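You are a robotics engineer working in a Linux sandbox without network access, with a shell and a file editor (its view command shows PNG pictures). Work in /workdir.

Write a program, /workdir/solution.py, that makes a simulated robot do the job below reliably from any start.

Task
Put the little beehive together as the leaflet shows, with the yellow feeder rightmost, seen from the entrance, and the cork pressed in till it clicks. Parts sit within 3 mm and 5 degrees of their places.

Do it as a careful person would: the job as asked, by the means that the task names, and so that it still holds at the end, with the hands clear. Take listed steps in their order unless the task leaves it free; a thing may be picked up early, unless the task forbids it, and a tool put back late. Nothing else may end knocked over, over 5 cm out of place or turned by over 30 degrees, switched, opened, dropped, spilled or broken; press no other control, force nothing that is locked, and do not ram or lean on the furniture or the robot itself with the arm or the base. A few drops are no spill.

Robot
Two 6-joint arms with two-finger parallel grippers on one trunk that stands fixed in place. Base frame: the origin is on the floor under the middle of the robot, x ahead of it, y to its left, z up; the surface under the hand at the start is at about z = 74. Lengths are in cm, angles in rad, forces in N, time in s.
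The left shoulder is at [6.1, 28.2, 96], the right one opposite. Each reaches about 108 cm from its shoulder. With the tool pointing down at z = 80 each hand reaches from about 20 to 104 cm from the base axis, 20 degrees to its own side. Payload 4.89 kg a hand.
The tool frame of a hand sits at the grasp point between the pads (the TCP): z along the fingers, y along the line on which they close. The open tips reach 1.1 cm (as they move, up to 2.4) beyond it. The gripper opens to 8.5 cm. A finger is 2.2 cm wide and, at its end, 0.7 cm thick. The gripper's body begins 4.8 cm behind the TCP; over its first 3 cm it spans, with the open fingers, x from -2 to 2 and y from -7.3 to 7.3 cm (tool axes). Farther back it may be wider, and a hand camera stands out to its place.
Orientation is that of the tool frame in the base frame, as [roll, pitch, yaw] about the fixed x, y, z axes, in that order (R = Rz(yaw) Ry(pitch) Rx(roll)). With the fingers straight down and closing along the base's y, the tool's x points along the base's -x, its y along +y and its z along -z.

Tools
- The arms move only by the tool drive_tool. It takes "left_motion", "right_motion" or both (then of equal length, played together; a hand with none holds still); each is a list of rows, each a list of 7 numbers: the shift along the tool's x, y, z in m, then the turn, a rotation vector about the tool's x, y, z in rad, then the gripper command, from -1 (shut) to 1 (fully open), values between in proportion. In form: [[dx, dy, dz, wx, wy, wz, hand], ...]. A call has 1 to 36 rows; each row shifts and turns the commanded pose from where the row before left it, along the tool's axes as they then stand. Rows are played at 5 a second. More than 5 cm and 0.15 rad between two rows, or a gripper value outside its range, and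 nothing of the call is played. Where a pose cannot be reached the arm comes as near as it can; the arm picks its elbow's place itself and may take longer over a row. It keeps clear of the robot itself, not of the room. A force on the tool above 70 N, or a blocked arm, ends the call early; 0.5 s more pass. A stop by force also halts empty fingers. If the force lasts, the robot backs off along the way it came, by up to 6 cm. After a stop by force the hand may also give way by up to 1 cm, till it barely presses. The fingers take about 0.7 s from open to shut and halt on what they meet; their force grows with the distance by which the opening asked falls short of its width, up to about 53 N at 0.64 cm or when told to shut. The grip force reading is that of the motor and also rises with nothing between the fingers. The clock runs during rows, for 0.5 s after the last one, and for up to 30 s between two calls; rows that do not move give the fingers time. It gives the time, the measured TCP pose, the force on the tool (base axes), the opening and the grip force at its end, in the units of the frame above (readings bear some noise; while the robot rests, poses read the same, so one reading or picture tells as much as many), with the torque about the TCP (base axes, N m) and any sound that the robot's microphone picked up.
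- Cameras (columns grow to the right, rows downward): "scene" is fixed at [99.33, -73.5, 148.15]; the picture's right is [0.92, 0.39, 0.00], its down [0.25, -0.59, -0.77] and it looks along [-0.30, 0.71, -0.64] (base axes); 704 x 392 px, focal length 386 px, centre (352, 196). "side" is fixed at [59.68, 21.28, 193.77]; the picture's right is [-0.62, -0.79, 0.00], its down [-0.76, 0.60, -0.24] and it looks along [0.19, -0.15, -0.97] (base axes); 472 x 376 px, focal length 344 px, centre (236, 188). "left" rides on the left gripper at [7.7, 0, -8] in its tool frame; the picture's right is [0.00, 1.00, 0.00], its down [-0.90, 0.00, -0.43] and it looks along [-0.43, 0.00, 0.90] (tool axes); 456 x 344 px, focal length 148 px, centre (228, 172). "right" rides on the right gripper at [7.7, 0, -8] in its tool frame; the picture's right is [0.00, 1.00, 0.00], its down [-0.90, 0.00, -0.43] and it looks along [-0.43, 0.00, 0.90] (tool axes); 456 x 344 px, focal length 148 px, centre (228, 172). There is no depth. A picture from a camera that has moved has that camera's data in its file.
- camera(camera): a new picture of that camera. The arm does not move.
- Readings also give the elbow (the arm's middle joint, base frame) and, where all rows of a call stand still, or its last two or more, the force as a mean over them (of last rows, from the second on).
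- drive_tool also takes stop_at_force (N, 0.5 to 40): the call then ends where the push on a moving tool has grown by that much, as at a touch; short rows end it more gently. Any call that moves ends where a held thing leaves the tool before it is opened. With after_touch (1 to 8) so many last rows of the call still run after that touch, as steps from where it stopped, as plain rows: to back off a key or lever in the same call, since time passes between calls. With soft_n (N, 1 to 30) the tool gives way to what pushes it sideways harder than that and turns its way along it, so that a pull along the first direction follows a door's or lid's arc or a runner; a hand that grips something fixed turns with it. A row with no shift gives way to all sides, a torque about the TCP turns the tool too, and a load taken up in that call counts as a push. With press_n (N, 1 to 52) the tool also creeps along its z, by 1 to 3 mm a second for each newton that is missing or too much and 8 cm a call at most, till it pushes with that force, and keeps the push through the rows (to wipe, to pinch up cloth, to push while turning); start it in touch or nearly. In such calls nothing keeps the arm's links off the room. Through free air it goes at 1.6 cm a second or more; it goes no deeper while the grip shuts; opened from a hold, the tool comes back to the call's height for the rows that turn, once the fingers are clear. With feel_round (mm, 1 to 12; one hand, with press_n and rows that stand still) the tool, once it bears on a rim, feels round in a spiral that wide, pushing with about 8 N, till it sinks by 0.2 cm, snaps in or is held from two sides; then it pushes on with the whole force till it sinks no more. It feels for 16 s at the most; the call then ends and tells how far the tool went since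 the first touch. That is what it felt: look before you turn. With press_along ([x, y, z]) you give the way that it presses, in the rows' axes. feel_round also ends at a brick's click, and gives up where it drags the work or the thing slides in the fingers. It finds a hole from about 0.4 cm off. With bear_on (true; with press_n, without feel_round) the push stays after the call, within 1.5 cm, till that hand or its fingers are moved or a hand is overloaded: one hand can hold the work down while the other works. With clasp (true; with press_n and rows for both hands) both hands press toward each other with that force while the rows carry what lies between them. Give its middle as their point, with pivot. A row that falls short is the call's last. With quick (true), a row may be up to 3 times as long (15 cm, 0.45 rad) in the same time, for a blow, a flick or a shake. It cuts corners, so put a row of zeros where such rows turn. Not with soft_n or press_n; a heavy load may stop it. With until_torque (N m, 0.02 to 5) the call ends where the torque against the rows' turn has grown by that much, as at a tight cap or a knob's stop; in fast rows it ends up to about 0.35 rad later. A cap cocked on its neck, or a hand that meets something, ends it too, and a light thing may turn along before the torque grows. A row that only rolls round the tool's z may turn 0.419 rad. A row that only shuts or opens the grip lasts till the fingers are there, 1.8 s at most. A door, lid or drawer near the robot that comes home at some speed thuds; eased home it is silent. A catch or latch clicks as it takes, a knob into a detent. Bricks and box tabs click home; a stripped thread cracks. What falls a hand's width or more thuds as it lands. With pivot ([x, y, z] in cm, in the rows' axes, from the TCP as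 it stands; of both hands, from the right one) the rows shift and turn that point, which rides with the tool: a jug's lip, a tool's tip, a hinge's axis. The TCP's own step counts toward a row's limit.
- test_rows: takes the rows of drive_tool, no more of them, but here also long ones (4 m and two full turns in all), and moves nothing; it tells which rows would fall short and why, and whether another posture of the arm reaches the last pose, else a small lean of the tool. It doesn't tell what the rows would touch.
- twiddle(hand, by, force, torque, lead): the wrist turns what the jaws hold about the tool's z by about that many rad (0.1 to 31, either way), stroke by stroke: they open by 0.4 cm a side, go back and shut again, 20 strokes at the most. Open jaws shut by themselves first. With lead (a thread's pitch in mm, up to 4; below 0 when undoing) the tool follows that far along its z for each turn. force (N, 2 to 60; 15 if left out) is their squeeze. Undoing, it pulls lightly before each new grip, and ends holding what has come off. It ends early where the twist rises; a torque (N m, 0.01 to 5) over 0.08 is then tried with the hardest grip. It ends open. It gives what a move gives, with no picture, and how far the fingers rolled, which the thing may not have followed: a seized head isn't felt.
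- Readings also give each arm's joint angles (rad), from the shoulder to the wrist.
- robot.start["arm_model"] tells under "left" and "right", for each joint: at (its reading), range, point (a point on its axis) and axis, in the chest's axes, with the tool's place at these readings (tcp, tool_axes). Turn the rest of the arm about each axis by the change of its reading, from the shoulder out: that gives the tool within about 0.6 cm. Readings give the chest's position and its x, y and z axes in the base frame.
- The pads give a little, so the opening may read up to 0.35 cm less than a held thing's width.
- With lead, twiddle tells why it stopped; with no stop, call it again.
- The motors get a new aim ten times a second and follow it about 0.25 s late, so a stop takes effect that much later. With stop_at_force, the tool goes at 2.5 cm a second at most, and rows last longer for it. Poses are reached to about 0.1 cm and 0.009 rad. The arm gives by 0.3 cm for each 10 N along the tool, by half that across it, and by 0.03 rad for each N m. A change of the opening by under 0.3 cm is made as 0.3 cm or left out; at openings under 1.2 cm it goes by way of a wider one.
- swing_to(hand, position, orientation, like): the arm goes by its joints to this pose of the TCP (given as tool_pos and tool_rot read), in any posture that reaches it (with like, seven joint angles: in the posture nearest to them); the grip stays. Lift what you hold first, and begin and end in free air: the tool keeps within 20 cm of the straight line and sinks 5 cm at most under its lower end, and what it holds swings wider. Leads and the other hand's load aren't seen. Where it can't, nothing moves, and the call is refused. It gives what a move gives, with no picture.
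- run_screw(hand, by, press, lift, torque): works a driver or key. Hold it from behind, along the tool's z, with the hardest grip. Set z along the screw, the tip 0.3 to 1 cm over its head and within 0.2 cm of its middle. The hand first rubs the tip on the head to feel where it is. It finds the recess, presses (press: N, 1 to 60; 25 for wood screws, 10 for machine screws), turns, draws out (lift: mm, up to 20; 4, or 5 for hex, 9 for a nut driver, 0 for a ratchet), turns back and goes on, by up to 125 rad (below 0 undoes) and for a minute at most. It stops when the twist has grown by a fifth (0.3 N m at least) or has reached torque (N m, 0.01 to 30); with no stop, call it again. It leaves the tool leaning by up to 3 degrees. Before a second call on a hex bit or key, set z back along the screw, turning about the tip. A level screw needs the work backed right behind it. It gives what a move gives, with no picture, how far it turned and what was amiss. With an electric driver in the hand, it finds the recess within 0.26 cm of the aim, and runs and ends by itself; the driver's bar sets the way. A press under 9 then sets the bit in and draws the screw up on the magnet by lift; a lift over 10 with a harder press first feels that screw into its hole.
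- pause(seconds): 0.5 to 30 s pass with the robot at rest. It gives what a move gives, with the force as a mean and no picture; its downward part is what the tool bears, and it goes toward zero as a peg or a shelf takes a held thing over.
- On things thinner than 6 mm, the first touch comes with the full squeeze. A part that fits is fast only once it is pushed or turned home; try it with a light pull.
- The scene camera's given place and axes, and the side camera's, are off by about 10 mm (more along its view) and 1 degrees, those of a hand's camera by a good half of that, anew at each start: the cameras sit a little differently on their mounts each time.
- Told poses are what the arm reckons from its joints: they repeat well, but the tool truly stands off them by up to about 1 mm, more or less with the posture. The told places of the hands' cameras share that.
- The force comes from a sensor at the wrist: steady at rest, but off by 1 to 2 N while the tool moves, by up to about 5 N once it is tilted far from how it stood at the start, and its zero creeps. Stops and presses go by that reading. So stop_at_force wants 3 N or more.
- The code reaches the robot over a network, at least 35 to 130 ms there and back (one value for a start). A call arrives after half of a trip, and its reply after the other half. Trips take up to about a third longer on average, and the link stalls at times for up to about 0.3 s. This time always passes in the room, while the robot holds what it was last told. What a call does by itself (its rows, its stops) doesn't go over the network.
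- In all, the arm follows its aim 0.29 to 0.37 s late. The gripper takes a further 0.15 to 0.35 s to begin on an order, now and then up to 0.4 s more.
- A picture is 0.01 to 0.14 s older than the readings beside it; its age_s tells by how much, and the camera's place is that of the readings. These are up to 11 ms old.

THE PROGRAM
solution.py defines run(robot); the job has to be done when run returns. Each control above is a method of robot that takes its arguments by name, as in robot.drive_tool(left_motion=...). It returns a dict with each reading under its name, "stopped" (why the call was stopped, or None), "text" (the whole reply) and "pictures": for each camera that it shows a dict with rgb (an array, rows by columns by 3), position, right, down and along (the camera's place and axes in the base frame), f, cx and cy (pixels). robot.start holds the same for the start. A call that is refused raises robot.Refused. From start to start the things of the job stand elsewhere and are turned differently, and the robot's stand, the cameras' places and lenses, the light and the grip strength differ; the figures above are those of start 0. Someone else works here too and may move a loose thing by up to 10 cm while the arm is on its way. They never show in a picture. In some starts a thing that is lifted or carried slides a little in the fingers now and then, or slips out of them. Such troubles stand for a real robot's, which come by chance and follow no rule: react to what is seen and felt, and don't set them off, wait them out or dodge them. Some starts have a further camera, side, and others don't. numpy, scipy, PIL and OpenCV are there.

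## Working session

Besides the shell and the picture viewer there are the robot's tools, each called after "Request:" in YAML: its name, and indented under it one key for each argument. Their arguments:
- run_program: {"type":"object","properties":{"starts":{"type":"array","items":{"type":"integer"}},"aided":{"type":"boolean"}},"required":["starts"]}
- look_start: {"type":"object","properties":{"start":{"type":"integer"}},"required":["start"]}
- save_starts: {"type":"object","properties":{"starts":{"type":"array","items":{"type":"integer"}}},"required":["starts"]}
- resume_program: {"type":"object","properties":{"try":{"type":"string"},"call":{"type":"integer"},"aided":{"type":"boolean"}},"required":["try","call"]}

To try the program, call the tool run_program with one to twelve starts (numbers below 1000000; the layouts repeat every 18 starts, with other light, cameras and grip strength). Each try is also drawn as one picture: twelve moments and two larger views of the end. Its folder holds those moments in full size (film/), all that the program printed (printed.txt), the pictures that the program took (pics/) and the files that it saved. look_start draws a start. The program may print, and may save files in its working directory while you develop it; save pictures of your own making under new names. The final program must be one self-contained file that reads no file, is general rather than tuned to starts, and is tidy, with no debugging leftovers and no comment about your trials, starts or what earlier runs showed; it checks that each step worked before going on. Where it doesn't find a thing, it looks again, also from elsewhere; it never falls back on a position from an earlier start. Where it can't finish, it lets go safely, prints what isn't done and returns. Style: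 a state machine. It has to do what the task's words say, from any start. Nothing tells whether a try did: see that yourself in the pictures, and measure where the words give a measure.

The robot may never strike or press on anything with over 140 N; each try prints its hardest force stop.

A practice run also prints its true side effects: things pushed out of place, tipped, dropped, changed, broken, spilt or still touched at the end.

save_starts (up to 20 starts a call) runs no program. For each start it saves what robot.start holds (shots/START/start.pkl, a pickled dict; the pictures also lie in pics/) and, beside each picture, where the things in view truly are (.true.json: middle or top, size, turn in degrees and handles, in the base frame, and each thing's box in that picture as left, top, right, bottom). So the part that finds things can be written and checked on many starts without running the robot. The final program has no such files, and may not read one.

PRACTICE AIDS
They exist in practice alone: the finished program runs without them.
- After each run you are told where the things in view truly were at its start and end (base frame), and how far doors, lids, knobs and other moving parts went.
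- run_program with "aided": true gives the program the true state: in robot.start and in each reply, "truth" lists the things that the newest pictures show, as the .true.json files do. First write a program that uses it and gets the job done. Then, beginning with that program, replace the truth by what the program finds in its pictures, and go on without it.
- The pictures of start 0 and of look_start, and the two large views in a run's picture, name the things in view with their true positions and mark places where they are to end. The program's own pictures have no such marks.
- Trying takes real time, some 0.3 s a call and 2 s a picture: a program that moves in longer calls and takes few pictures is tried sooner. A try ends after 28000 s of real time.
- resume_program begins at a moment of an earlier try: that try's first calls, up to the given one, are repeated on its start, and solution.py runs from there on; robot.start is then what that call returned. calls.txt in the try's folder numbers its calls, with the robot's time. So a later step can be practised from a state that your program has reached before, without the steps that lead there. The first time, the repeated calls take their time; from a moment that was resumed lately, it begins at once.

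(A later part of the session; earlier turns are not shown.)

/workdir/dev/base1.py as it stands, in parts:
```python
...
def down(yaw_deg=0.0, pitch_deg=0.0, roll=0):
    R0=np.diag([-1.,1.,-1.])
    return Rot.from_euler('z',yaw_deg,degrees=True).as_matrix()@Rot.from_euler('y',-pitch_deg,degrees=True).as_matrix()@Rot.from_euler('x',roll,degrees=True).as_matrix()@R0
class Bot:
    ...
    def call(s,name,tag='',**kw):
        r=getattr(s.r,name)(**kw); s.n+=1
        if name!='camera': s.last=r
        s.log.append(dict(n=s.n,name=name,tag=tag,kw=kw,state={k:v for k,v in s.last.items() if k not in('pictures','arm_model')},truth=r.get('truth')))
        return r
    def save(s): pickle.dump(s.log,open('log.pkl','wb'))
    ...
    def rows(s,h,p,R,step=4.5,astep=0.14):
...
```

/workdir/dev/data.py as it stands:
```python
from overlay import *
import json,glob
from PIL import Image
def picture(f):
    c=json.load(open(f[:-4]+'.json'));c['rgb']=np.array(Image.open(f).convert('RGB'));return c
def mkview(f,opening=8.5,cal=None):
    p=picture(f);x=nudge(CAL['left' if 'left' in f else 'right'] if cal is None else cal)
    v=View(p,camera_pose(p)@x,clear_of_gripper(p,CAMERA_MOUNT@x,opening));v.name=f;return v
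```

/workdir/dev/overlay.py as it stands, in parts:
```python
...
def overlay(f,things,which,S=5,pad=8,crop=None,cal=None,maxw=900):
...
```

```bash
cd /workdir
cat dev/base1.py > solution.py; cat >> solution.py <<'E'
def both(b,L,R):
    a=b.rows('left',*L);c=b.rows('right',*R);n=max(len(a),len(c))+1
    z=[0,0,0,0,0,0,1.0]
    b.call('drive_tool',left_motion=a+[z]*(n-len(a)),right_motion=c+[z]*(n-len(c)))
    b.call('camera',camera='left');b.call('camera',camera='right')
def run(robot):
    b=Bot(robot)
    try:
        for x,z,p,ys in ((72,101,0,(56,32,8)),(88,100,12,(8,32,56))):
            for y in ys: both(b,([x,y,z],down(0,p)),([x,y-64,z],down(0,p)))
        both(b,([80,30,94],down(-85,0)),([80,-30,94],down(85,0)))
        both(b,([80,25,94],down(70,0)),([80,-25,94],down(-70,0)))
    finally: b.save()
E
```

```text
(no output)
```

Request:
run_program:
  starts: [19,20,21,22,23,24,25,27,28,29,32,33]
  aided: true

```text
start 19: the program ran to its end; ended at 23 s after 24 calls; force stops 0; side effects: none; picture: runs/006_start19/film.png
truly, at the start (base frame, cm): hive floor middle [84.3, -0.5, 75.9], turned -93.0 degrees; entrance block middle [64.3, -1.4, 75.0], turned -119.0 degrees; deep hive box middle [99.0, 42.8, 79.8], turned -18.0 degrees; deep frame middle [66.4, 41.4, 80.5], turned -8.0 degrees; deep frame middle [74.9, 40.2, 80.5], turned -8.0 degrees; deep frame middle [79.2, 39.6, 80.5], turned -8.0 degrees; frame feeder middle [70.7, 40.8, 80.5], turned -8.0 degrees; queen excluder middle [74.0, 23.7, 75.5], turned -5.0 degrees; shallow hive box middle [96.4, -43.1, 78.2], turned -94.0 degrees; shallow frame middle [64.2, -41.7, 77.3], turned -5.0 degrees; shallow frame middle [92.1, -19.7, 77.3], turned 28.0 degrees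; shallow frame middle [77.1, -40.2, 78.9], turned -12.0 degrees; shallow frame middle [101.3, -9.7, 77.3], turned 168.0 degrees; inner cover middle [96.5, 21.6, 75.5], turned 28.0 degrees; hive roof middle [74.0, -20.8, 76.7], turned 3.0 degrees; cork bung middle [66.5, 12.5, 75.1], turned 102.0 degrees
truly, at the end (base frame, cm): hive floor middle [84.3, -0.5, 75.9], turned -93.0 degrees; deep hive box middle [99.0, 42.8, 79.8], turned -18.0 degrees; deep frame middle [66.4, 41.4, 80.5], turned -8.0 degrees; deep frame middle [74.9, 40.2, 80.5], turned -8.0 degrees; deep frame middle [79.2, 39.6, 80.5], turned -8.0 degrees; frame feeder middle [70.7, 40.8, 80.5], turned -8.0 degrees; queen excluder middle [74.0, 23.7, 75.5], turned -5.0 degrees; shallow hive box middle [96.4, -43.1, 78.2], turned -94.0 degrees; shallow frame middle [64.2, -41.7, 77.3], turned -5.0 degrees; shallow frame middle [92.1, -19.7, 77.3], turned 28.0 degrees; shallow frame middle [77.1, -40.2, 78.9], turned -12.0 degrees; shallow frame middle [101.3, -9.7, 77.3], turned 168.0 degrees; inner cover middle [96.5, 21.6, 75.5], turned 28.0 degrees; hive roof middle [74.0, -20.8, 76.7], turned 3.0 degrees; cork bung middle [66.5, 12.5, 75.1], turned 102.0 degrees; low frame holder middle [75.0, -39.8, 78.0], turned -12.0 degrees

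start 20: the program ran to its end; ended at 22 s after 24 calls; force stops 0; side effects: none; picture: runs/006_start20/film.png
truly, at the start (base frame, cm): hive floor middle [80.5, 5.4, 75.9], turned 84.0 degrees; entrance block middle [63.2, -0.9, 75.0], turned -89.0 degrees; deep hive box middle [101.1, 49.0, 79.8], turned 103.0 degrees; deep frame middle [70.6, 43.7, 80.5], turned -20.0 degrees; deep frame middle [78.7, 40.8, 80.5], turned -20.0 degrees; deep frame middle [82.7, 39.3, 80.5], turned -20.0 degrees; frame feeder middle [74.6, 42.2, 80.5], turned -20.0 degrees; queen excluder middle [73.3, 24.0, 75.5], turned 0.0 degrees; shallow hive box middle [97.1, -35.0, 78.2], turned -151.0 degrees; shallow frame middle [68.1, -31.9, 78.9], turned -10.0 degrees; shallow frame middle [72.4, -32.6, 78.9], turned -10.0 degrees; shallow frame middle [76.6, -33.4, 78.9], turned -10.0 degrees; shallow frame middle [93.2, -16.9, 77.3], turned 144.0 degrees; inner cover middle [105.0, 18.4, 75.5], turned 2.0 degrees; hive roof middle [72.7, -14.8, 76.7], turned 3.0 degrees; cork bung middle [65.0, 12.0, 75.1], turned 175.0 degrees
truly, at the end (base frame, cm): hive floor middle [80.5, 5.4, 75.9], turned 84.0 degrees; entrance block middle [63.2, -0.9, 75.0], turned -89.0 degrees; deep hive box middle [101.1, 49.0, 79.8], turned 103.0 degrees; deep frame middle [70.6, 43.7, 80.5], turned -20.0 degrees; deep frame middle [78.7, 40.8, 80.5], turned -20.0 degrees; deep frame middle [82.7, 39.3, 80.5], turned -20.0 degrees; frame feeder middle [74.6, 42.2, 80.5], turned -20.0 degrees; queen excluder middle [73.3, 24.0, 75.5], turned 0.0 degrees; shallow hive box middle [97.1, -35.0, 78.2], turned -151.0 degrees; shallow frame middle [68.1, -31.9, 78.9],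 turned -10.0 degrees; shallow frame middle [72.4, -32.6, 78.9], turned -10.0 degrees; shallow frame middle [76.6, -33.4, 78.9], turned -10.0 degrees; shallow frame middle [93.2, -16.9, 77.3], turned 144.0 degrees; inner cover middle [105.0, 18.4, 75.5], turned 2.0 degrees; hive roof middle [72.7, -14.8, 76.7], turned 3.0 degrees; cork bung middle [65.0, 12.0, 75.1], turned 175.0 degrees

start 21: the program ran to its end; ended at 22 s after 24 calls; force stops 0; side effects: none; picture: runs/006_start21/film.png
truly, at the start (base frame, cm): hive floor middle [83.5, 0.0, 75.9], turned -90.0 degrees; entrance block middle [66.0, 7.7, 75.0], turned -170.0 degrees; deep hive box middle [99.3, 41.3, 79.8], turned 26.0 degrees; deep frame middle [70.3, 38.5, 80.5], turned -9.0 degrees; deep frame middle [78.8, 37.1, 80.5], turned -9.0 degrees; deep frame middle [83.0, 36.4, 80.5], turned -9.0 degrees; frame feeder middle [74.5, 37.8, 80.5], turned -9.0 degrees; queen excluder middle [74.9, 19.6, 75.5], turned 7.0 degrees; shallow hive box middle [94.9, -39.8, 78.2], turned 117.0 degrees; shallow frame middle [69.3, -45.7, 77.3], turned -101.0 degrees; shallow frame middle [62.4, -26.7, 77.3], turned 177.0 degrees; shallow frame middle [98.1, -15.9, 77.3], turned -157.0 degrees; shallow frame middle [79.7, -36.5, 78.9], turned 0.0 degrees; inner cover middle [105.5, 11.6, 75.5], turned -162.0 degrees; hive roof middle [74.5, -19.5, 76.7], turned 0.0 degrees; cork bung middle [90.7, -16.2, 75.1], turned 48.0 degrees
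truly, at the end (base frame, cm): hive floor middle [83.5, 0.0, 75.9], turned -90.0 degrees; entrance block middle [66.0, 7.7, 75.0], turned -170.0 degrees; deep hive box middle [99.3, 41.3, 79.8], turned 26.0 degrees; deep frame middle [70.3, 38.5, 80.5], turned -9.0 degrees; deep frame middle [78.8, 37.1, 80.5], turned -9.0 degrees; deep frame middle [83.0, 36.4, 80.5], turned -9.0 degrees; frame feeder middle [74.5, 37.8, 80.5], turned -9.0 degrees; queen excluder middle [74.9, 19.6, 75.5], turned 7.0 degrees; shallow hive box middle [94.9, -39.8, 78.2], turned 117.0 degrees; shallow frame middle [69.3, -45.7, 77.3], turned -101.0 degrees; shallow frame middle [62.4, -26.7, 77.3], turned 177.0 degrees; shallow frame middle [98.1, -15.9, 77.3], turned -157.0 degrees; shallow frame middle [79.7, -36.5, 78.9], turned 0.0 degrees; inner cover middle [105.5, 11.6, 75.5], turned -162.0 degrees; hive roof middle [74.5, -19.5, 76.7], turned 0.0 degrees; cork bung middle [90.7, -16.2, 75.1], turned 48.0 degrees

start 22: the program ran to its end; ended at 23 s after 24 calls; force stops 0; side effects: none; picture: runs/006_start22/film.png
truly, at the start (base frame, cm): hive floor middle [97.9, -2.5, 75.9], turned -24.0 degrees; entrance block middle [72.2, 6.9, 75.0], turned -155.0 degrees; deep hive box middle [102.8, 42.7, 79.8], turned 118.0 degrees; deep frame middle [65.8, 37.5, 80.5], turned 7.0 degrees; deep frame middle [74.3, 38.5, 80.5], turned 7.0 degrees; deep frame middle [78.6, 39.0, 80.5], turned 7.0 degrees; frame feeder middle [70.1, 38.0, 80.5], turned 7.0 degrees; queen excluder middle [71.0, 18.5, 75.5], turned 0.0 degrees; shallow hive box middle [98.1, -40.2, 78.2], turned 151.0 degrees; shallow frame middle [66.5, -36.3, 78.9], turned -3.0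 degrees; shallow frame middle [70.8, -36.6, 78.9], turned -3.0 degrees; shallow frame middle [93.0, -20.7, 77.3], turned -32.0 degrees; shallow frame middle [79.4, -37.1, 78.9], turned -3.0 degrees; inner cover middle [93.8, 20.4, 75.5], turned 1.0 degrees; hive roof middle [72.6, -18.6, 76.7], turned -1.0 degrees; cork bung middle [79.2, -4.9, 75.1], turned 135.0 degrees
truly, at the end (base frame, cm): hive floor middle [97.9, -2.5, 75.9], turned -24.0 degrees; entrance block middle [72.2, 6.9, 75.0], turned -155.0 degrees; deep hive box middle [102.8, 42.7, 79.8], turned 118.0 degrees; deep frame middle [65.8, 37.5, 80.5], turned 7.0 degrees; deep frame middle [74.3, 38.5, 80.5], turned 7.0 degrees; deep frame middle [78.6, 39.0, 80.5], turned 7.0 degrees; frame feeder middle [70.1, 38.0, 80.5], turned 7.0 degrees; queen excluder middle [71.0, 18.5, 75.5], turned 0.0 degrees; shallow hive box middle [98.1, -40.2, 78.2], turned 151.0 degrees; shallow frame middle [66.5, -36.3, 78.9], turned -3.0 degrees; shallow frame middle [70.8, -36.6, 78.9], turned -3.0 degrees; shallow frame middle [93.0, -20.7, 77.3], turned -32.0 degrees; shallow frame middle [79.4, -37.1, 78.9], turned -3.0 degrees; inner cover middle [93.8, 20.4, 75.5], turned 1.0 degrees; hive roof middle [72.6, -18.6, 76.7], turned -1.0 degrees; cork bung middle [79.2, -4.9, 75.1], turned 135.0 degrees

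start 23: the program ran to its end; ended at 21 s after 24 calls; force stops 0; side effects: none; picture: runs/006_start23/film.png
truly, at the start (base frame, cm): hive floor middle [86.7, -9.6, 75.9], turned -95.0 degrees; entrance block middle [104.1, -3.5, 75.0], turned -30.0 degrees; deep hive box middle [101.5, 34.5, 79.8], turned -160.0 degrees; deep frame middle [68.0, 24.5, 80.5], turned 9.0 degrees; deep frame middle [76.5, 25.9, 80.5], turned 9.0 degrees; deep frame middle [80.8, 26.6, 80.5], turned 9.0 degrees; frame feeder middle [72.3, 25.2, 80.5], turned 9.0 degrees; queen excluder middle [73.3, 9.0, 75.5], turned 0.0 degrees; shallow hive box middle [93.3, -57.1, 78.2], turned 168.0 degrees; shallow frame middle [63.7, -46.2, 78.4], turned -155.0 degrees; shallow frame middle [72.2, -55.8, 77.3], turned 97.0 degrees; shallow frame middle [76.7, -45.2, 78.1], turned -90.0 degrees; shallow frame middle [92.6, -30.9, 77.3], turned 56.0 degrees; inner cover middle [98.4, 10.1, 75.5], turned -6.0 degrees; hive roof middle [75.9, -29.1, 76.7], turned 1.0 degrees; cork bung middle [69.4, -11.5, 75.1], turned -72.0 degrees
truly, at the end (base frame, cm): hive floor middle [86.7, -9.6, 75.9], turned -95.0 degrees; entrance block middle [104.1, -3.5, 75.0], turned -30.0 degrees; deep hive box middle [101.5, 34.5, 79.8], turned -160.0 degrees; deep frame middle [68.0, 24.5, 80.5], turned 9.0 degrees; deep frame middle [76.5, 25.9, 80.5], turned 9.0 degrees; deep frame middle [80.8, 26.6, 80.5], turned 9.0 degrees; frame feeder middle [72.3, 25.2, 80.5], turned 9.0 degrees; queen excluder middle [73.3, 9.0, 75.5], turned 0.0 degrees; shallow hive box middle [93.3, -57.1, 78.2], turned 168.0 degrees; shallow frame middle [63.7, -46.2, 78.4], turned -155.0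 degrees; shallow frame middle [72.2, -55.8, 77.3], turned 97.0 degrees; shallow frame middle [76.7, -45.2, 78.1], turned -90.0 degrees; shallow frame middle [92.6, -30.9, 77.3], turned 56.0 degrees; inner cover middle [98.4, 10.1, 75.5], turned -6.0 degrees; hive roof middle [75.9, -29.1, 76.7], turned 1.0 degrees; cork bung middle [69.4, -11.5, 75.1], turned -72.0 degrees

start 24: the program ran to its end; ended at 22 s after 24 calls; force stops 0; side effects: none; picture: runs/006_start24/film.png
truly, at the start (base frame, cm): hive floor middle [83.1, 0.1, 75.9], turned 13.0 degrees; entrance block middle [67.1, 6.3, 75.0], turned -163.0 degrees; deep hive box middle [101.4, 40.8, 79.8], turned -175.0 degrees; deep frame middle [71.4, 42.3, 80.5], turned -29.0 degrees; deep frame middle [79.0, 38.1, 80.5], turned -29.0 degrees; deep frame middle [82.7, 36.1, 80.5], turned -29.0 degrees; frame feeder middle [75.2, 40.2, 80.5], turned -29.0 degrees; queen excluder middle [72.2, 19.8, 75.5], turned 1.0 degrees; shallow hive box middle [98.1, -42.9, 78.2], turned -12.0 degrees; shallow frame middle [68.8, -39.1, 78.9], turned -10.0 degrees; shallow frame middle [63.2, -40.7, 77.3], turned -179.0 degrees; shallow frame middle [97.3, -21.5, 77.3], turned 140.0 degrees; shallow frame middle [81.5, -41.3, 78.9], turned -10.0 degrees; inner cover middle [100.1, 20.3, 75.5], turned -10.0 degrees; hive roof middle [73.6, -22.9, 76.7], turned -1.0 degrees; cork bung middle [67.8, 0.7, 75.1], turned -124.0 degrees
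truly, at the end (base frame, cm): hive floor middle [83.1, 0.1, 75.9], turned 13.0 degrees; entrance block middle [67.1, 6.3, 75.0], turned -163.0 degrees; deep hive box middle [101.4, 40.8, 79.8], turned -175.0 degrees; deep frame middle [71.4, 42.3, 80.5], turned -29.0 degrees; deep frame middle [79.0, 38.1, 80.5], turned -29.0 degrees; deep frame middle [82.7, 36.1, 80.5], turned -29.0 degrees; frame feeder middle [75.2, 40.2, 80.5], turned -29.0 degrees; queen excluder middle [72.2, 19.8, 75.5], turned 1.0 degrees; shallow hive box middle [98.1, -42.9, 78.2], turned -12.0 degrees; shallow frame middle [68.8, -39.1, 78.9], turned -10.0 degrees; shallow frame middle [63.2, -40.7, 77.3], turned -179.0 degrees; shallow frame middle [97.3, -21.5, 77.3], turned 140.0 degrees; shallow frame middle [81.5, -41.3, 78.9], turned -10.0 degrees; inner cover middle [100.1, 20.3, 75.5], turned -10.0 degrees; hive roof middle [73.6, -22.9, 76.7], turned -1.0 degrees; cork bung middle [67.8, 0.7, 75.1], turned -124.0 degrees

start 25: the program ran to its end; ended at 22 s after 24 calls; force stops 0; side effects: none; picture: runs/006_start25/film.png
truly, at the start (base frame, cm): hive floor middle [82.5, 6.4, 75.9], turned -90.0 degrees; entrance block middle [64.9, 8.5, 75.0], turned -65.0 degrees; deep hive box middle [94.8, 43.0, 79.8], turned 7.0 degrees; deep frame middle [66.5, 44.3, 80.5], turned 5.0 degrees; deep frame middle [75.1, 45.1, 80.5], turned 5.0 degrees; deep frame middle [79.4, 45.5, 80.5], turned 5.0 degrees; frame feeder middle [70.8, 44.7, 80.5], turned 5.0 degrees; queen excluder middle [74.0, 26.1, 75.5], turned -1.0 degrees; shallow hive box middle [95.3, -12.5, 78.2], turned -174.0 degrees; shallow frame middle [85.2, -29.0, 77.3], turned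 -29.0 degrees; shallow frame middle [93.7, -39.9, 77.3], turned 102.0 degrees; shallow frame middle [73.3, -28.1, 78.1], turned -82.0 degrees; shallow frame middle [94.7, -28.8, 77.3], turned 42.0 degrees; inner cover middle [105.6, 19.0, 75.5], turned 64.0 degrees; hive roof middle [74.5, -14.5, 76.7], turned 0.0 degrees; cork bung middle [68.0, -3.3, 75.1], turned -167.0 degrees
truly, at the end (base frame, cm): hive floor middle [82.5, 6.4, 75.9], turned -90.0 degrees; entrance block middle [64.9, 8.5, 75.0], turned -65.0 degrees; deep hive box middle [94.8, 43.0, 79.8], turned 7.0 degrees; deep frame middle [66.5, 44.3, 80.5], turned 5.0 degrees; deep frame middle [75.1, 45.1, 80.5], turned 5.0 degrees; deep frame middle [79.4, 45.5, 80.5], turned 5.0 degrees; frame feeder middle [70.8, 44.7, 80.5], turned 5.0 degrees; queen excluder middle [74.0, 26.1, 75.5], turned -1.0 degrees; shallow hive box middle [95.3, -12.5, 78.2], turned -174.0 degrees; shallow frame middle [85.2, -29.0, 77.3], turned -29.0 degrees; shallow frame middle [93.7, -39.9, 77.3], turned 102.0 degrees; shallow frame middle [73.3, -28.1, 78.1], turned -82.0 degrees; shallow frame middle [94.7, -28.8, 77.3], turned 42.0 degrees; inner cover middle [105.6, 19.0, 75.5], turned 64.0 degrees; hive roof middle [74.5, -14.5, 76.7], turned 0.0 degrees; cork bung middle [68.0, -3.3, 75.1], turned -167.0 degrees

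start 27: the program ran to its end; ended at 22 s after 24 calls; force stops 0; side effects: none; picture: runs/006_start27/film.png
truly, at the start (base frame, cm): hive floor middle [81.1, -0.1, 75.9], turned -93.0 degrees; entrance block middle [68.6, 4.2, 75.0], turned 89.0 degrees; deep hive box middle [101.8, 38.7, 79.8], turned -9.0 degrees; deep frame middle [67.6, 43.2, 80.5], turned -19.0 degrees; deep frame middle [75.7, 40.4, 80.5], turned -19.0 degrees; deep frame middle [79.8, 39.0, 80.5], turned -19.0 degrees; frame feeder middle [71.6, 41.8, 80.5], turned -19.0 degrees; queen excluder middle [75.3, 19.3, 75.5], turned 3.0 degrees; shallow hive box middle [92.9, -30.4, 78.2], turned -93.0 degrees; shallow frame middle [66.5, -41.1, 78.9], turned -3.0 degrees; shallow frame middle [70.8, -41.3, 78.9], turned -3.0 degrees; shallow frame middle [75.1, -41.6, 78.9], turned -3.0 degrees; shallow frame middle [99.2, -13.9, 77.3], turned -86.0 degrees; inner cover middle [104.2, 15.8, 75.5], turned -12.0 degrees; hive roof middle [72.4, -18.7, 76.7], turned 2.0 degrees; cork bung middle [68.1, -4.1, 75.1], turned 52.0 degrees
truly, at the end (base frame, cm): hive floor middle [81.1, -0.1, 75.9], turned -93.0 degrees; entrance block middle [68.6, 4.2, 75.0], turned 89.0 degrees; deep hive box middle [101.8, 38.7, 79.8], turned -9.0 degrees; deep frame middle [67.6, 43.2, 80.5], turned -19.0 degrees; deep frame middle [75.7, 40.4, 80.5], turned -19.0 degrees; deep frame middle [79.8, 39.0, 80.5], turned -19.0 degrees; frame feeder middle [71.6, 41.8, 80.5], turned -19.0 degrees; queen excluder middle [75.3, 19.3, 75.5], turned 3.0 degrees; shallow hive box middle [92.9, -30.4, 78.2], turned -93.0 degrees; shallow frame middle [66.5, -41.1, 78.9], turned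 -3.0 degrees; shallow frame middle [70.8, -41.3, 78.9], turned -3.0 degrees; shallow frame middle [75.1, -41.6, 78.9], turned -3.0 degrees; shallow frame middle [99.2, -13.9, 77.3], turned -86.0 degrees; inner cover middle [104.2, 15.8, 75.5], turned -12.0 degrees; hive roof middle [72.4, -18.7, 76.7], turned 2.0 degrees; cork bung middle [68.1, -4.1, 75.1], turned 52.0 degrees

start 28: the program ran to its end; ended at 22 s after 24 calls; force stops 0; side effects: none; picture: runs/006_start28/film.png
truly, at the start (base frame, cm): hive floor middle [79.0, 0.3, 75.9], turned -92.0 degrees; entrance block middle [65.4, 1.9, 75.0], turned 78.0 degrees; deep hive box middle [96.2, 40.9, 79.8], turned 113.0 degrees; deep frame middle [65.6, 37.4, 80.5], turned 2.0 degrees; deep frame middle [74.1, 37.7, 80.5], turned 2.0 degrees; deep frame middle [78.4, 37.9, 80.5], turned 2.0 degrees; frame feeder middle [69.8, 37.5, 80.5], turned 2.0 degrees; queen excluder middle [73.5, 20.7, 75.5], turned 11.0 degrees; shallow hive box middle [98.7, -20.3, 78.2], turned -105.0 degrees; shallow frame middle [65.2, -35.5, 78.9], turned 2.0 degrees; shallow frame middle [74.2, -46.3, 77.3], turned -82.0 degrees; shallow frame middle [88.9, -41.0, 77.3], turned -139.0 degrees; shallow frame middle [78.1, -35.1, 78.9], turned 2.0 degrees; inner cover middle [98.6, 19.5, 75.5], turned -9.0 degrees; hive roof middle [74.5, -19.5, 76.7], turned 0.0 degrees; cork bung middle [102.0, -4.4, 75.1], turned 71.0 degrees
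truly, at the end (base frame, cm): hive floor middle [79.0, 0.3, 75.9], turned -92.0 degrees; entrance block middle [65.4, 1.9, 75.0], turned 78.0 degrees; deep hive box middle [96.2, 40.9, 79.8], turned 113.0 degrees; deep frame middle [65.6, 37.4, 80.5], turned 2.0 degrees; deep frame middle [74.1, 37.7, 80.5], turned 2.0 degrees; deep frame middle [78.4, 37.9, 80.5], turned 2.0 degrees; frame feeder middle [69.8, 37.5, 80.5], turned 2.0 degrees; queen excluder middle [73.5, 20.7, 75.5], turned 11.0 degrees; shallow hive box middle [98.7, -20.3, 78.2], turned -105.0 degrees; shallow frame middle [65.2, -35.5, 78.9], turned 2.0 degrees; shallow frame middle [74.2, -46.3, 77.3], turned -82.0 degrees; shallow frame middle [88.9, -41.0, 77.3], turned -139.0 degrees; shallow frame middle [78.1, -35.1, 78.9], turned 2.0 degrees; inner cover middle [98.6, 19.5, 75.5], turned -9.0 degrees; hive roof middle [74.5, -19.5, 76.7], turned 0.0 degrees; cork bung middle [102.0, -4.4, 75.1], turned 71.0 degrees

start 29: the program ran to its end; ended at 21 s after 24 calls; force stops 0; side effects: none; picture: runs/006_start29/film.png
truly, at the start (base frame, cm): hive floor middle [83.5, 10.0, 75.9], turned -90.0 degrees; entrance block middle [69.7, 16.6, 75.0], turned 122.0 degrees; deep hive box middle [95.3, 52.5, 79.8], turned 10.0 degrees; deep frame middle [67.0, 48.3, 80.5], turned -6.0 degrees; deep frame middle [75.5, 47.4, 80.5], turned -6.0 degrees; deep frame middle [79.8, 47.0, 80.5], turned -6.0 degrees; frame feeder middle [71.3, 47.9, 80.5], turned -6.0 degrees; queen excluder middle [72.9, 30.9, 75.5], turned -2.0 degrees; shallow hive box middle [96.1, -30.3, 78.2], turned 125.0 degrees; shallow frame middle [67.4, -25.2, 78.9], turned 3.0 degrees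; shallow frame middle [62.4, -23.4, 77.3], turned 3.0 degrees; shallow frame middle [74.7, -36.4, 77.3], turned -108.0 degrees; shallow frame middle [96.7, 2.8, 77.3], turned 9.0 degrees; inner cover middle [98.6, 30.6, 75.5], turned -161.0 degrees; hive roof middle [77.2, -8.6, 76.7], turned 2.0 degrees; cork bung middle [66.8, 4.2, 75.1], turned 27.0 degrees
truly, at the end (base frame, cm): hive floor middle [83.5, 10.0, 75.9], turned -90.0 degrees; entrance block middle [69.7, 16.6, 75.0], turned 122.0 degrees; deep hive box middle [95.3, 52.5, 79.8], turned 10.0 degrees; deep frame middle [67.0, 48.3, 80.5], turned -6.0 degrees; deep frame middle [75.5, 47.4, 80.5], turned -6.0 degrees; deep frame middle [79.8, 47.0, 80.5], turned -6.0 degrees; frame feeder middle [71.3, 47.9, 80.5], turned -6.0 degrees; queen excluder middle [72.9, 30.9, 75.5], turned -2.0 degrees; shallow hive box middle [96.1, -30.3, 78.2], turned 125.0 degrees; shallow frame middle [67.4, -25.2, 78.9], turned 3.0 degrees; shallow frame middle [62.4, -23.4, 77.3], turned 3.0 degrees; shallow frame middle [74.7, -36.4, 77.3], turned -108.0 degrees; shallow frame middle [96.7, 2.8, 77.3], turned 9.0 degrees; inner cover middle [98.6, 30.6, 75.5], turned -161.0 degrees; hive roof middle [77.2, -8.6, 76.7], turned 2.0 degrees; cork bung middle [66.8, 4.2, 75.1], turned 27.0 degrees

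start 32: the program ran to its end; ended at 24 s after 24 calls; force stops 0; side effects: none; picture: runs/006_start32/film.png
truly, at the start (base frame, cm): hive floor middle [83.5, 0.0, 75.9], turned -90.0 degrees; entrance block middle [64.4, -5.2, 75.0], turned 108.0 degrees; deep hive box middle [98.6, 23.9, 79.8], turned -10.0 degrees; deep frame middle [71.0, 35.0, 80.5], turned 7.0 degrees; deep frame middle [79.6, 36.1, 80.5], turned 7.0 degrees; deep frame middle [83.8, 36.6, 80.5], turned 7.0 degrees; frame feeder middle [75.3, 35.5, 80.5], turned 7.0 degrees; queen excluder middle [76.2, 18.7, 75.5], turned 2.0 degrees; shallow hive box middle [100.0, -20.7, 78.2], turned 86.0 degrees; shallow frame middle [68.4, -35.5, 78.9], turned -14.0 degrees; shallow frame middle [62.3, -34.3, 77.3], turned -174.0 degrees; shallow frame middle [84.4, -46.2, 77.3], turned 6.0 degrees; shallow frame middle [95.9, -43.1, 77.3], turned 108.0 degrees; inner cover middle [100.5, 1.2, 75.5], turned -90.0 degrees; hive roof middle [73.6, -18.5, 76.7], turned 1.0 degrees; cork bung middle [69.1, 5.7, 75.1], turned 31.0 degrees
truly, at the end (base frame, cm): hive floor middle [83.5, 0.0, 75.9], turned -90.0 degrees; entrance block middle [64.4, -5.2, 75.0], turned 108.0 degrees; deep hive box middle [98.6, 23.9, 79.8], turned -10.0 degrees; deep frame middle [71.0, 35.0, 80.5], turned 7.0 degrees; deep frame middle [79.6, 36.1, 80.5], turned 7.0 degrees; deep frame middle [83.8, 36.6, 80.5], turned 7.0 degrees; frame feeder middle [75.3, 35.5, 80.5], turned 7.0 degrees; queen excluder middle [76.2, 18.7, 75.5], turned 2.0 degrees; shallow hive box middle [100.0, -20.7, 78.2], turned 86.0 degrees; shallow frame middle [68.4, -35.5, 78.9], turned -14.0 degrees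; shallow frame middle [62.3, -34.3, 77.3], turned -174.0 degrees; shallow frame middle [84.4, -46.2, 77.3], turned 6.0 degrees; shallow frame middle [95.9, -43.1, 77.3], turned 108.0 degrees; inner cover middle [100.5, 1.2, 75.5], turned -90.0 degrees; hive roof middle [73.6, -18.5, 76.7], turned 1.0 degrees; cork bung middle [69.1, 5.7, 75.1], turned 31.0 degrees

start 33: the program ran to its end; ended at 25 s after 24 calls; force stops 0; side effects: none; picture: runs/006_start33/film.png
truly, at the start (base frame, cm): hive floor middle [86.9, -0.3, 75.9], turned -170.0 degrees; entrance block middle [73.0, 5.7, 75.0], turned 61.0 degrees; deep hive box middle [107.6, 41.8, 79.8], turned 30.0 degrees; deep frame middle [68.3, 38.7, 80.5], turned -19.0 degrees; deep frame middle [76.4, 35.9, 80.5], turned -19.0 degrees; deep frame middle [80.5, 34.5, 80.5], turned -19.0 degrees; frame feeder middle [72.4, 37.3, 80.5], turned -19.0 degrees; queen excluder middle [72.0, 18.4, 75.5], turned -1.0 degrees; shallow hive box middle [94.1, -45.6, 78.2], turned 104.0 degrees; shallow frame middle [66.8, -36.5, 78.9], turned 0.0 degrees; shallow frame middle [74.2, -46.5, 77.3], turned 107.0 degrees; shallow frame middle [99.0, -20.8, 77.3], turned 121.0 degrees; shallow frame middle [79.7, -36.5, 78.9], turned 0.0 degrees; inner cover middle [96.3, 19.6, 75.5], turned 8.0 degrees; hive roof middle [74.5, -19.5, 76.7], turned 0.0 degrees; cork bung middle [65.7, -0.2, 75.1], turned -93.0 degrees
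truly, at the end (base frame, cm): hive floor middle [86.9, -0.3, 75.9], turned -170.0 degrees; entrance block middle [73.0, 5.7, 75.0], turned 61.0 degrees; deep hive box middle [107.6, 41.8, 79.8], turned 30.0 degrees; deep frame middle [68.3, 38.7, 80.5], turned -19.0 degrees; deep frame middle [76.4, 35.9, 80.5], turned -19.0 degrees; deep frame middle [80.5, 34.5, 80.5], turned -19.0 degrees; frame feeder middle [72.4, 37.3, 80.5], turned -19.0 degrees; queen excluder middle [72.0, 18.4, 75.5], turned -1.0 degrees; shallow hive box middle [94.1, -45.6, 78.2], turned 104.0 degrees; shallow frame middle [66.8, -36.5, 78.9], turned 0.0 degrees; shallow frame middle [74.2, -46.5, 77.3], turned 107.0 degrees; shallow frame middle [99.0, -20.8, 77.3], turned 121.0 degrees; shallow frame middle [79.7, -36.5, 78.9], turned 0.0 degrees; inner cover middle [96.3, 19.6, 75.5], turned 8.0 degrees; hive roof middle [74.5, -19.5, 76.7], turned 0.0 degrees; cork bung middle [65.7, -0.2, 75.1], turned -93.0 degrees
```

```bash
ls /workdir/runs
```

```text
002_start5
003_start0
004_start0
005_start0
006_start19
006_start20
006_start21
006_start22
006_start23
006_start24
006_start25
006_start27
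006_start28
006_start29
006_start32
006_start33
```

```bash
cd /workdir && ls -la . src dev runs | head -120
```

```text
.:
total 40
drwxr-xr-x  8 agent agent 4096 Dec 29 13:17 .
drwxr-xr-x 22 root  root  4096 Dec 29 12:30 ..
drwxr-xr-x  2 agent agent 4096 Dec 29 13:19 dev
drwxr-xr-x  2 agent agent 4096 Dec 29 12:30 pics
drwxr-xr-x 18 agent agent 4096 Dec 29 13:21 runs
drwxr-xr-x 20 agent agent 4096 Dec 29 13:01 shots
-rw-r--r--  1 agent agent 3067 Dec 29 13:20 solution.py
drwxr-xr-x  2 agent agent 4096 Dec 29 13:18 src
drwxr-xr-x  3 agent agent 4096 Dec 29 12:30 start0

dev:
total 4016
drwxr-xr-x 2 agent agent    4096 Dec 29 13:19 .
drwxr-xr-x 8 agent agent    4096 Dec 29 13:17 ..
-rw-r--r-- 1 agent agent 1102834 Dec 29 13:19 a.png
-rw-r--r-- 1 agent agent 1828107 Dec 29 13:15 b.png
-rw-r--r-- 1 agent agent    2253 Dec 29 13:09 ba.py
-rw-r--r-- 1 agent agent    1709 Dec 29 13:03 base0.py
-rw-r--r-- 1 agent agent    2465 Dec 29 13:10 base1.py
-rw-r--r-- 1 agent agent 1087840 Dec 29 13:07 c.png
-rw-r--r-- 1 agent agent     390 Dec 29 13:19 data.py
-rw-r--r-- 1 agent agent   10167 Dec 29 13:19 dims.pkl
-rw-r--r-- 1 agent agent    5317 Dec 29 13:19 dims.py
-rw-r--r-- 1 agent agent    2127 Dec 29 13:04 kin.py
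-rw-r--r-- 1 agent agent     388 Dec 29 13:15 logs.py
-rw-r--r-- 1 agent agent    1379 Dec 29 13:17 overlay.py
-rw-r--r-- 1 agent agent    4462 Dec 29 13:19 pmodels.py
-rw-r--r-- 1 agent agent    1011 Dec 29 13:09 rect.py
-rw-r--r-- 1 agent agent     695 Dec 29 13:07 sheet.py
-rw-r--r-- 1 agent agent     571 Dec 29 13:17 t1.py
-rw-r--r-- 1 agent agent     380 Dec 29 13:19 t2.py
-rw-r--r-- 1 agent agent     794 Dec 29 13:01 truths.py

runs:
total 72
drwxr-xr-x 18 agent agent 4096 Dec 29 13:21 .
drwxr-xr-x  8 agent agent 4096 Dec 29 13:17 ..
drwxr-xr-x  3 agent agent 4096 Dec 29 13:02 002_start5
drwxr-xr-x  4 agent agent 4096 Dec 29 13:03 003_start0
drwxr-xr-x  4 agent agent 4096 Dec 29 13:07 004_start0
drwxr-xr-x  4 agent agent 4096 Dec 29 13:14 005_start0
drwxr-xr-x  4 agent agent 4096 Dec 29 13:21 006_start19
drwxr-xr-x  4 agent agent 4096 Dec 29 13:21 006_start20
drwxr-xr-x  4 agent agent 4096 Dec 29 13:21 006_start21
drwxr-xr-x  4 agent agent 4096 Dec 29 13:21 006_start22
drwxr-xr-x  4 agent agent 4096 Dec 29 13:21 006_start23
drwxr-xr-x  4 agent agent 4096 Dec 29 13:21 006_start24
drwxr-xr-x  4 agent agent 4096 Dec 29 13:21 006_start25
drwxr-xr-x  4 agent agent 4096 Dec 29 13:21 006_start27
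drwxr-xr-x  4 agent agent 4096 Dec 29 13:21 006_start28
drwxr-xr-x  4 agent agent 4096 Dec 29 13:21 006_start29
drwxr-xr-x  4 agent agent 4096 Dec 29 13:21 006_start32
drwxr-xr-x  4 agent agent 4096 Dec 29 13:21 006_start33

src:
total 36
drwxr-xr-x 2 agent agent 4096 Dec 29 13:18 .
drwxr-xr-x 8 agent agent 4096 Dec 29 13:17 ..
-rw-r--r-- 1 agent agent 2079 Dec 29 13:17 a_head.py
-rw-r--r-- 1 agent agent 6374 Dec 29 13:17 b_solids.py
-rw-r--r-- 1 agent agent 1640 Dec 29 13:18 c_gripper.py
-rw-r--r-- 1 agent agent 9686 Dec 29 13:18 d_view.py
```

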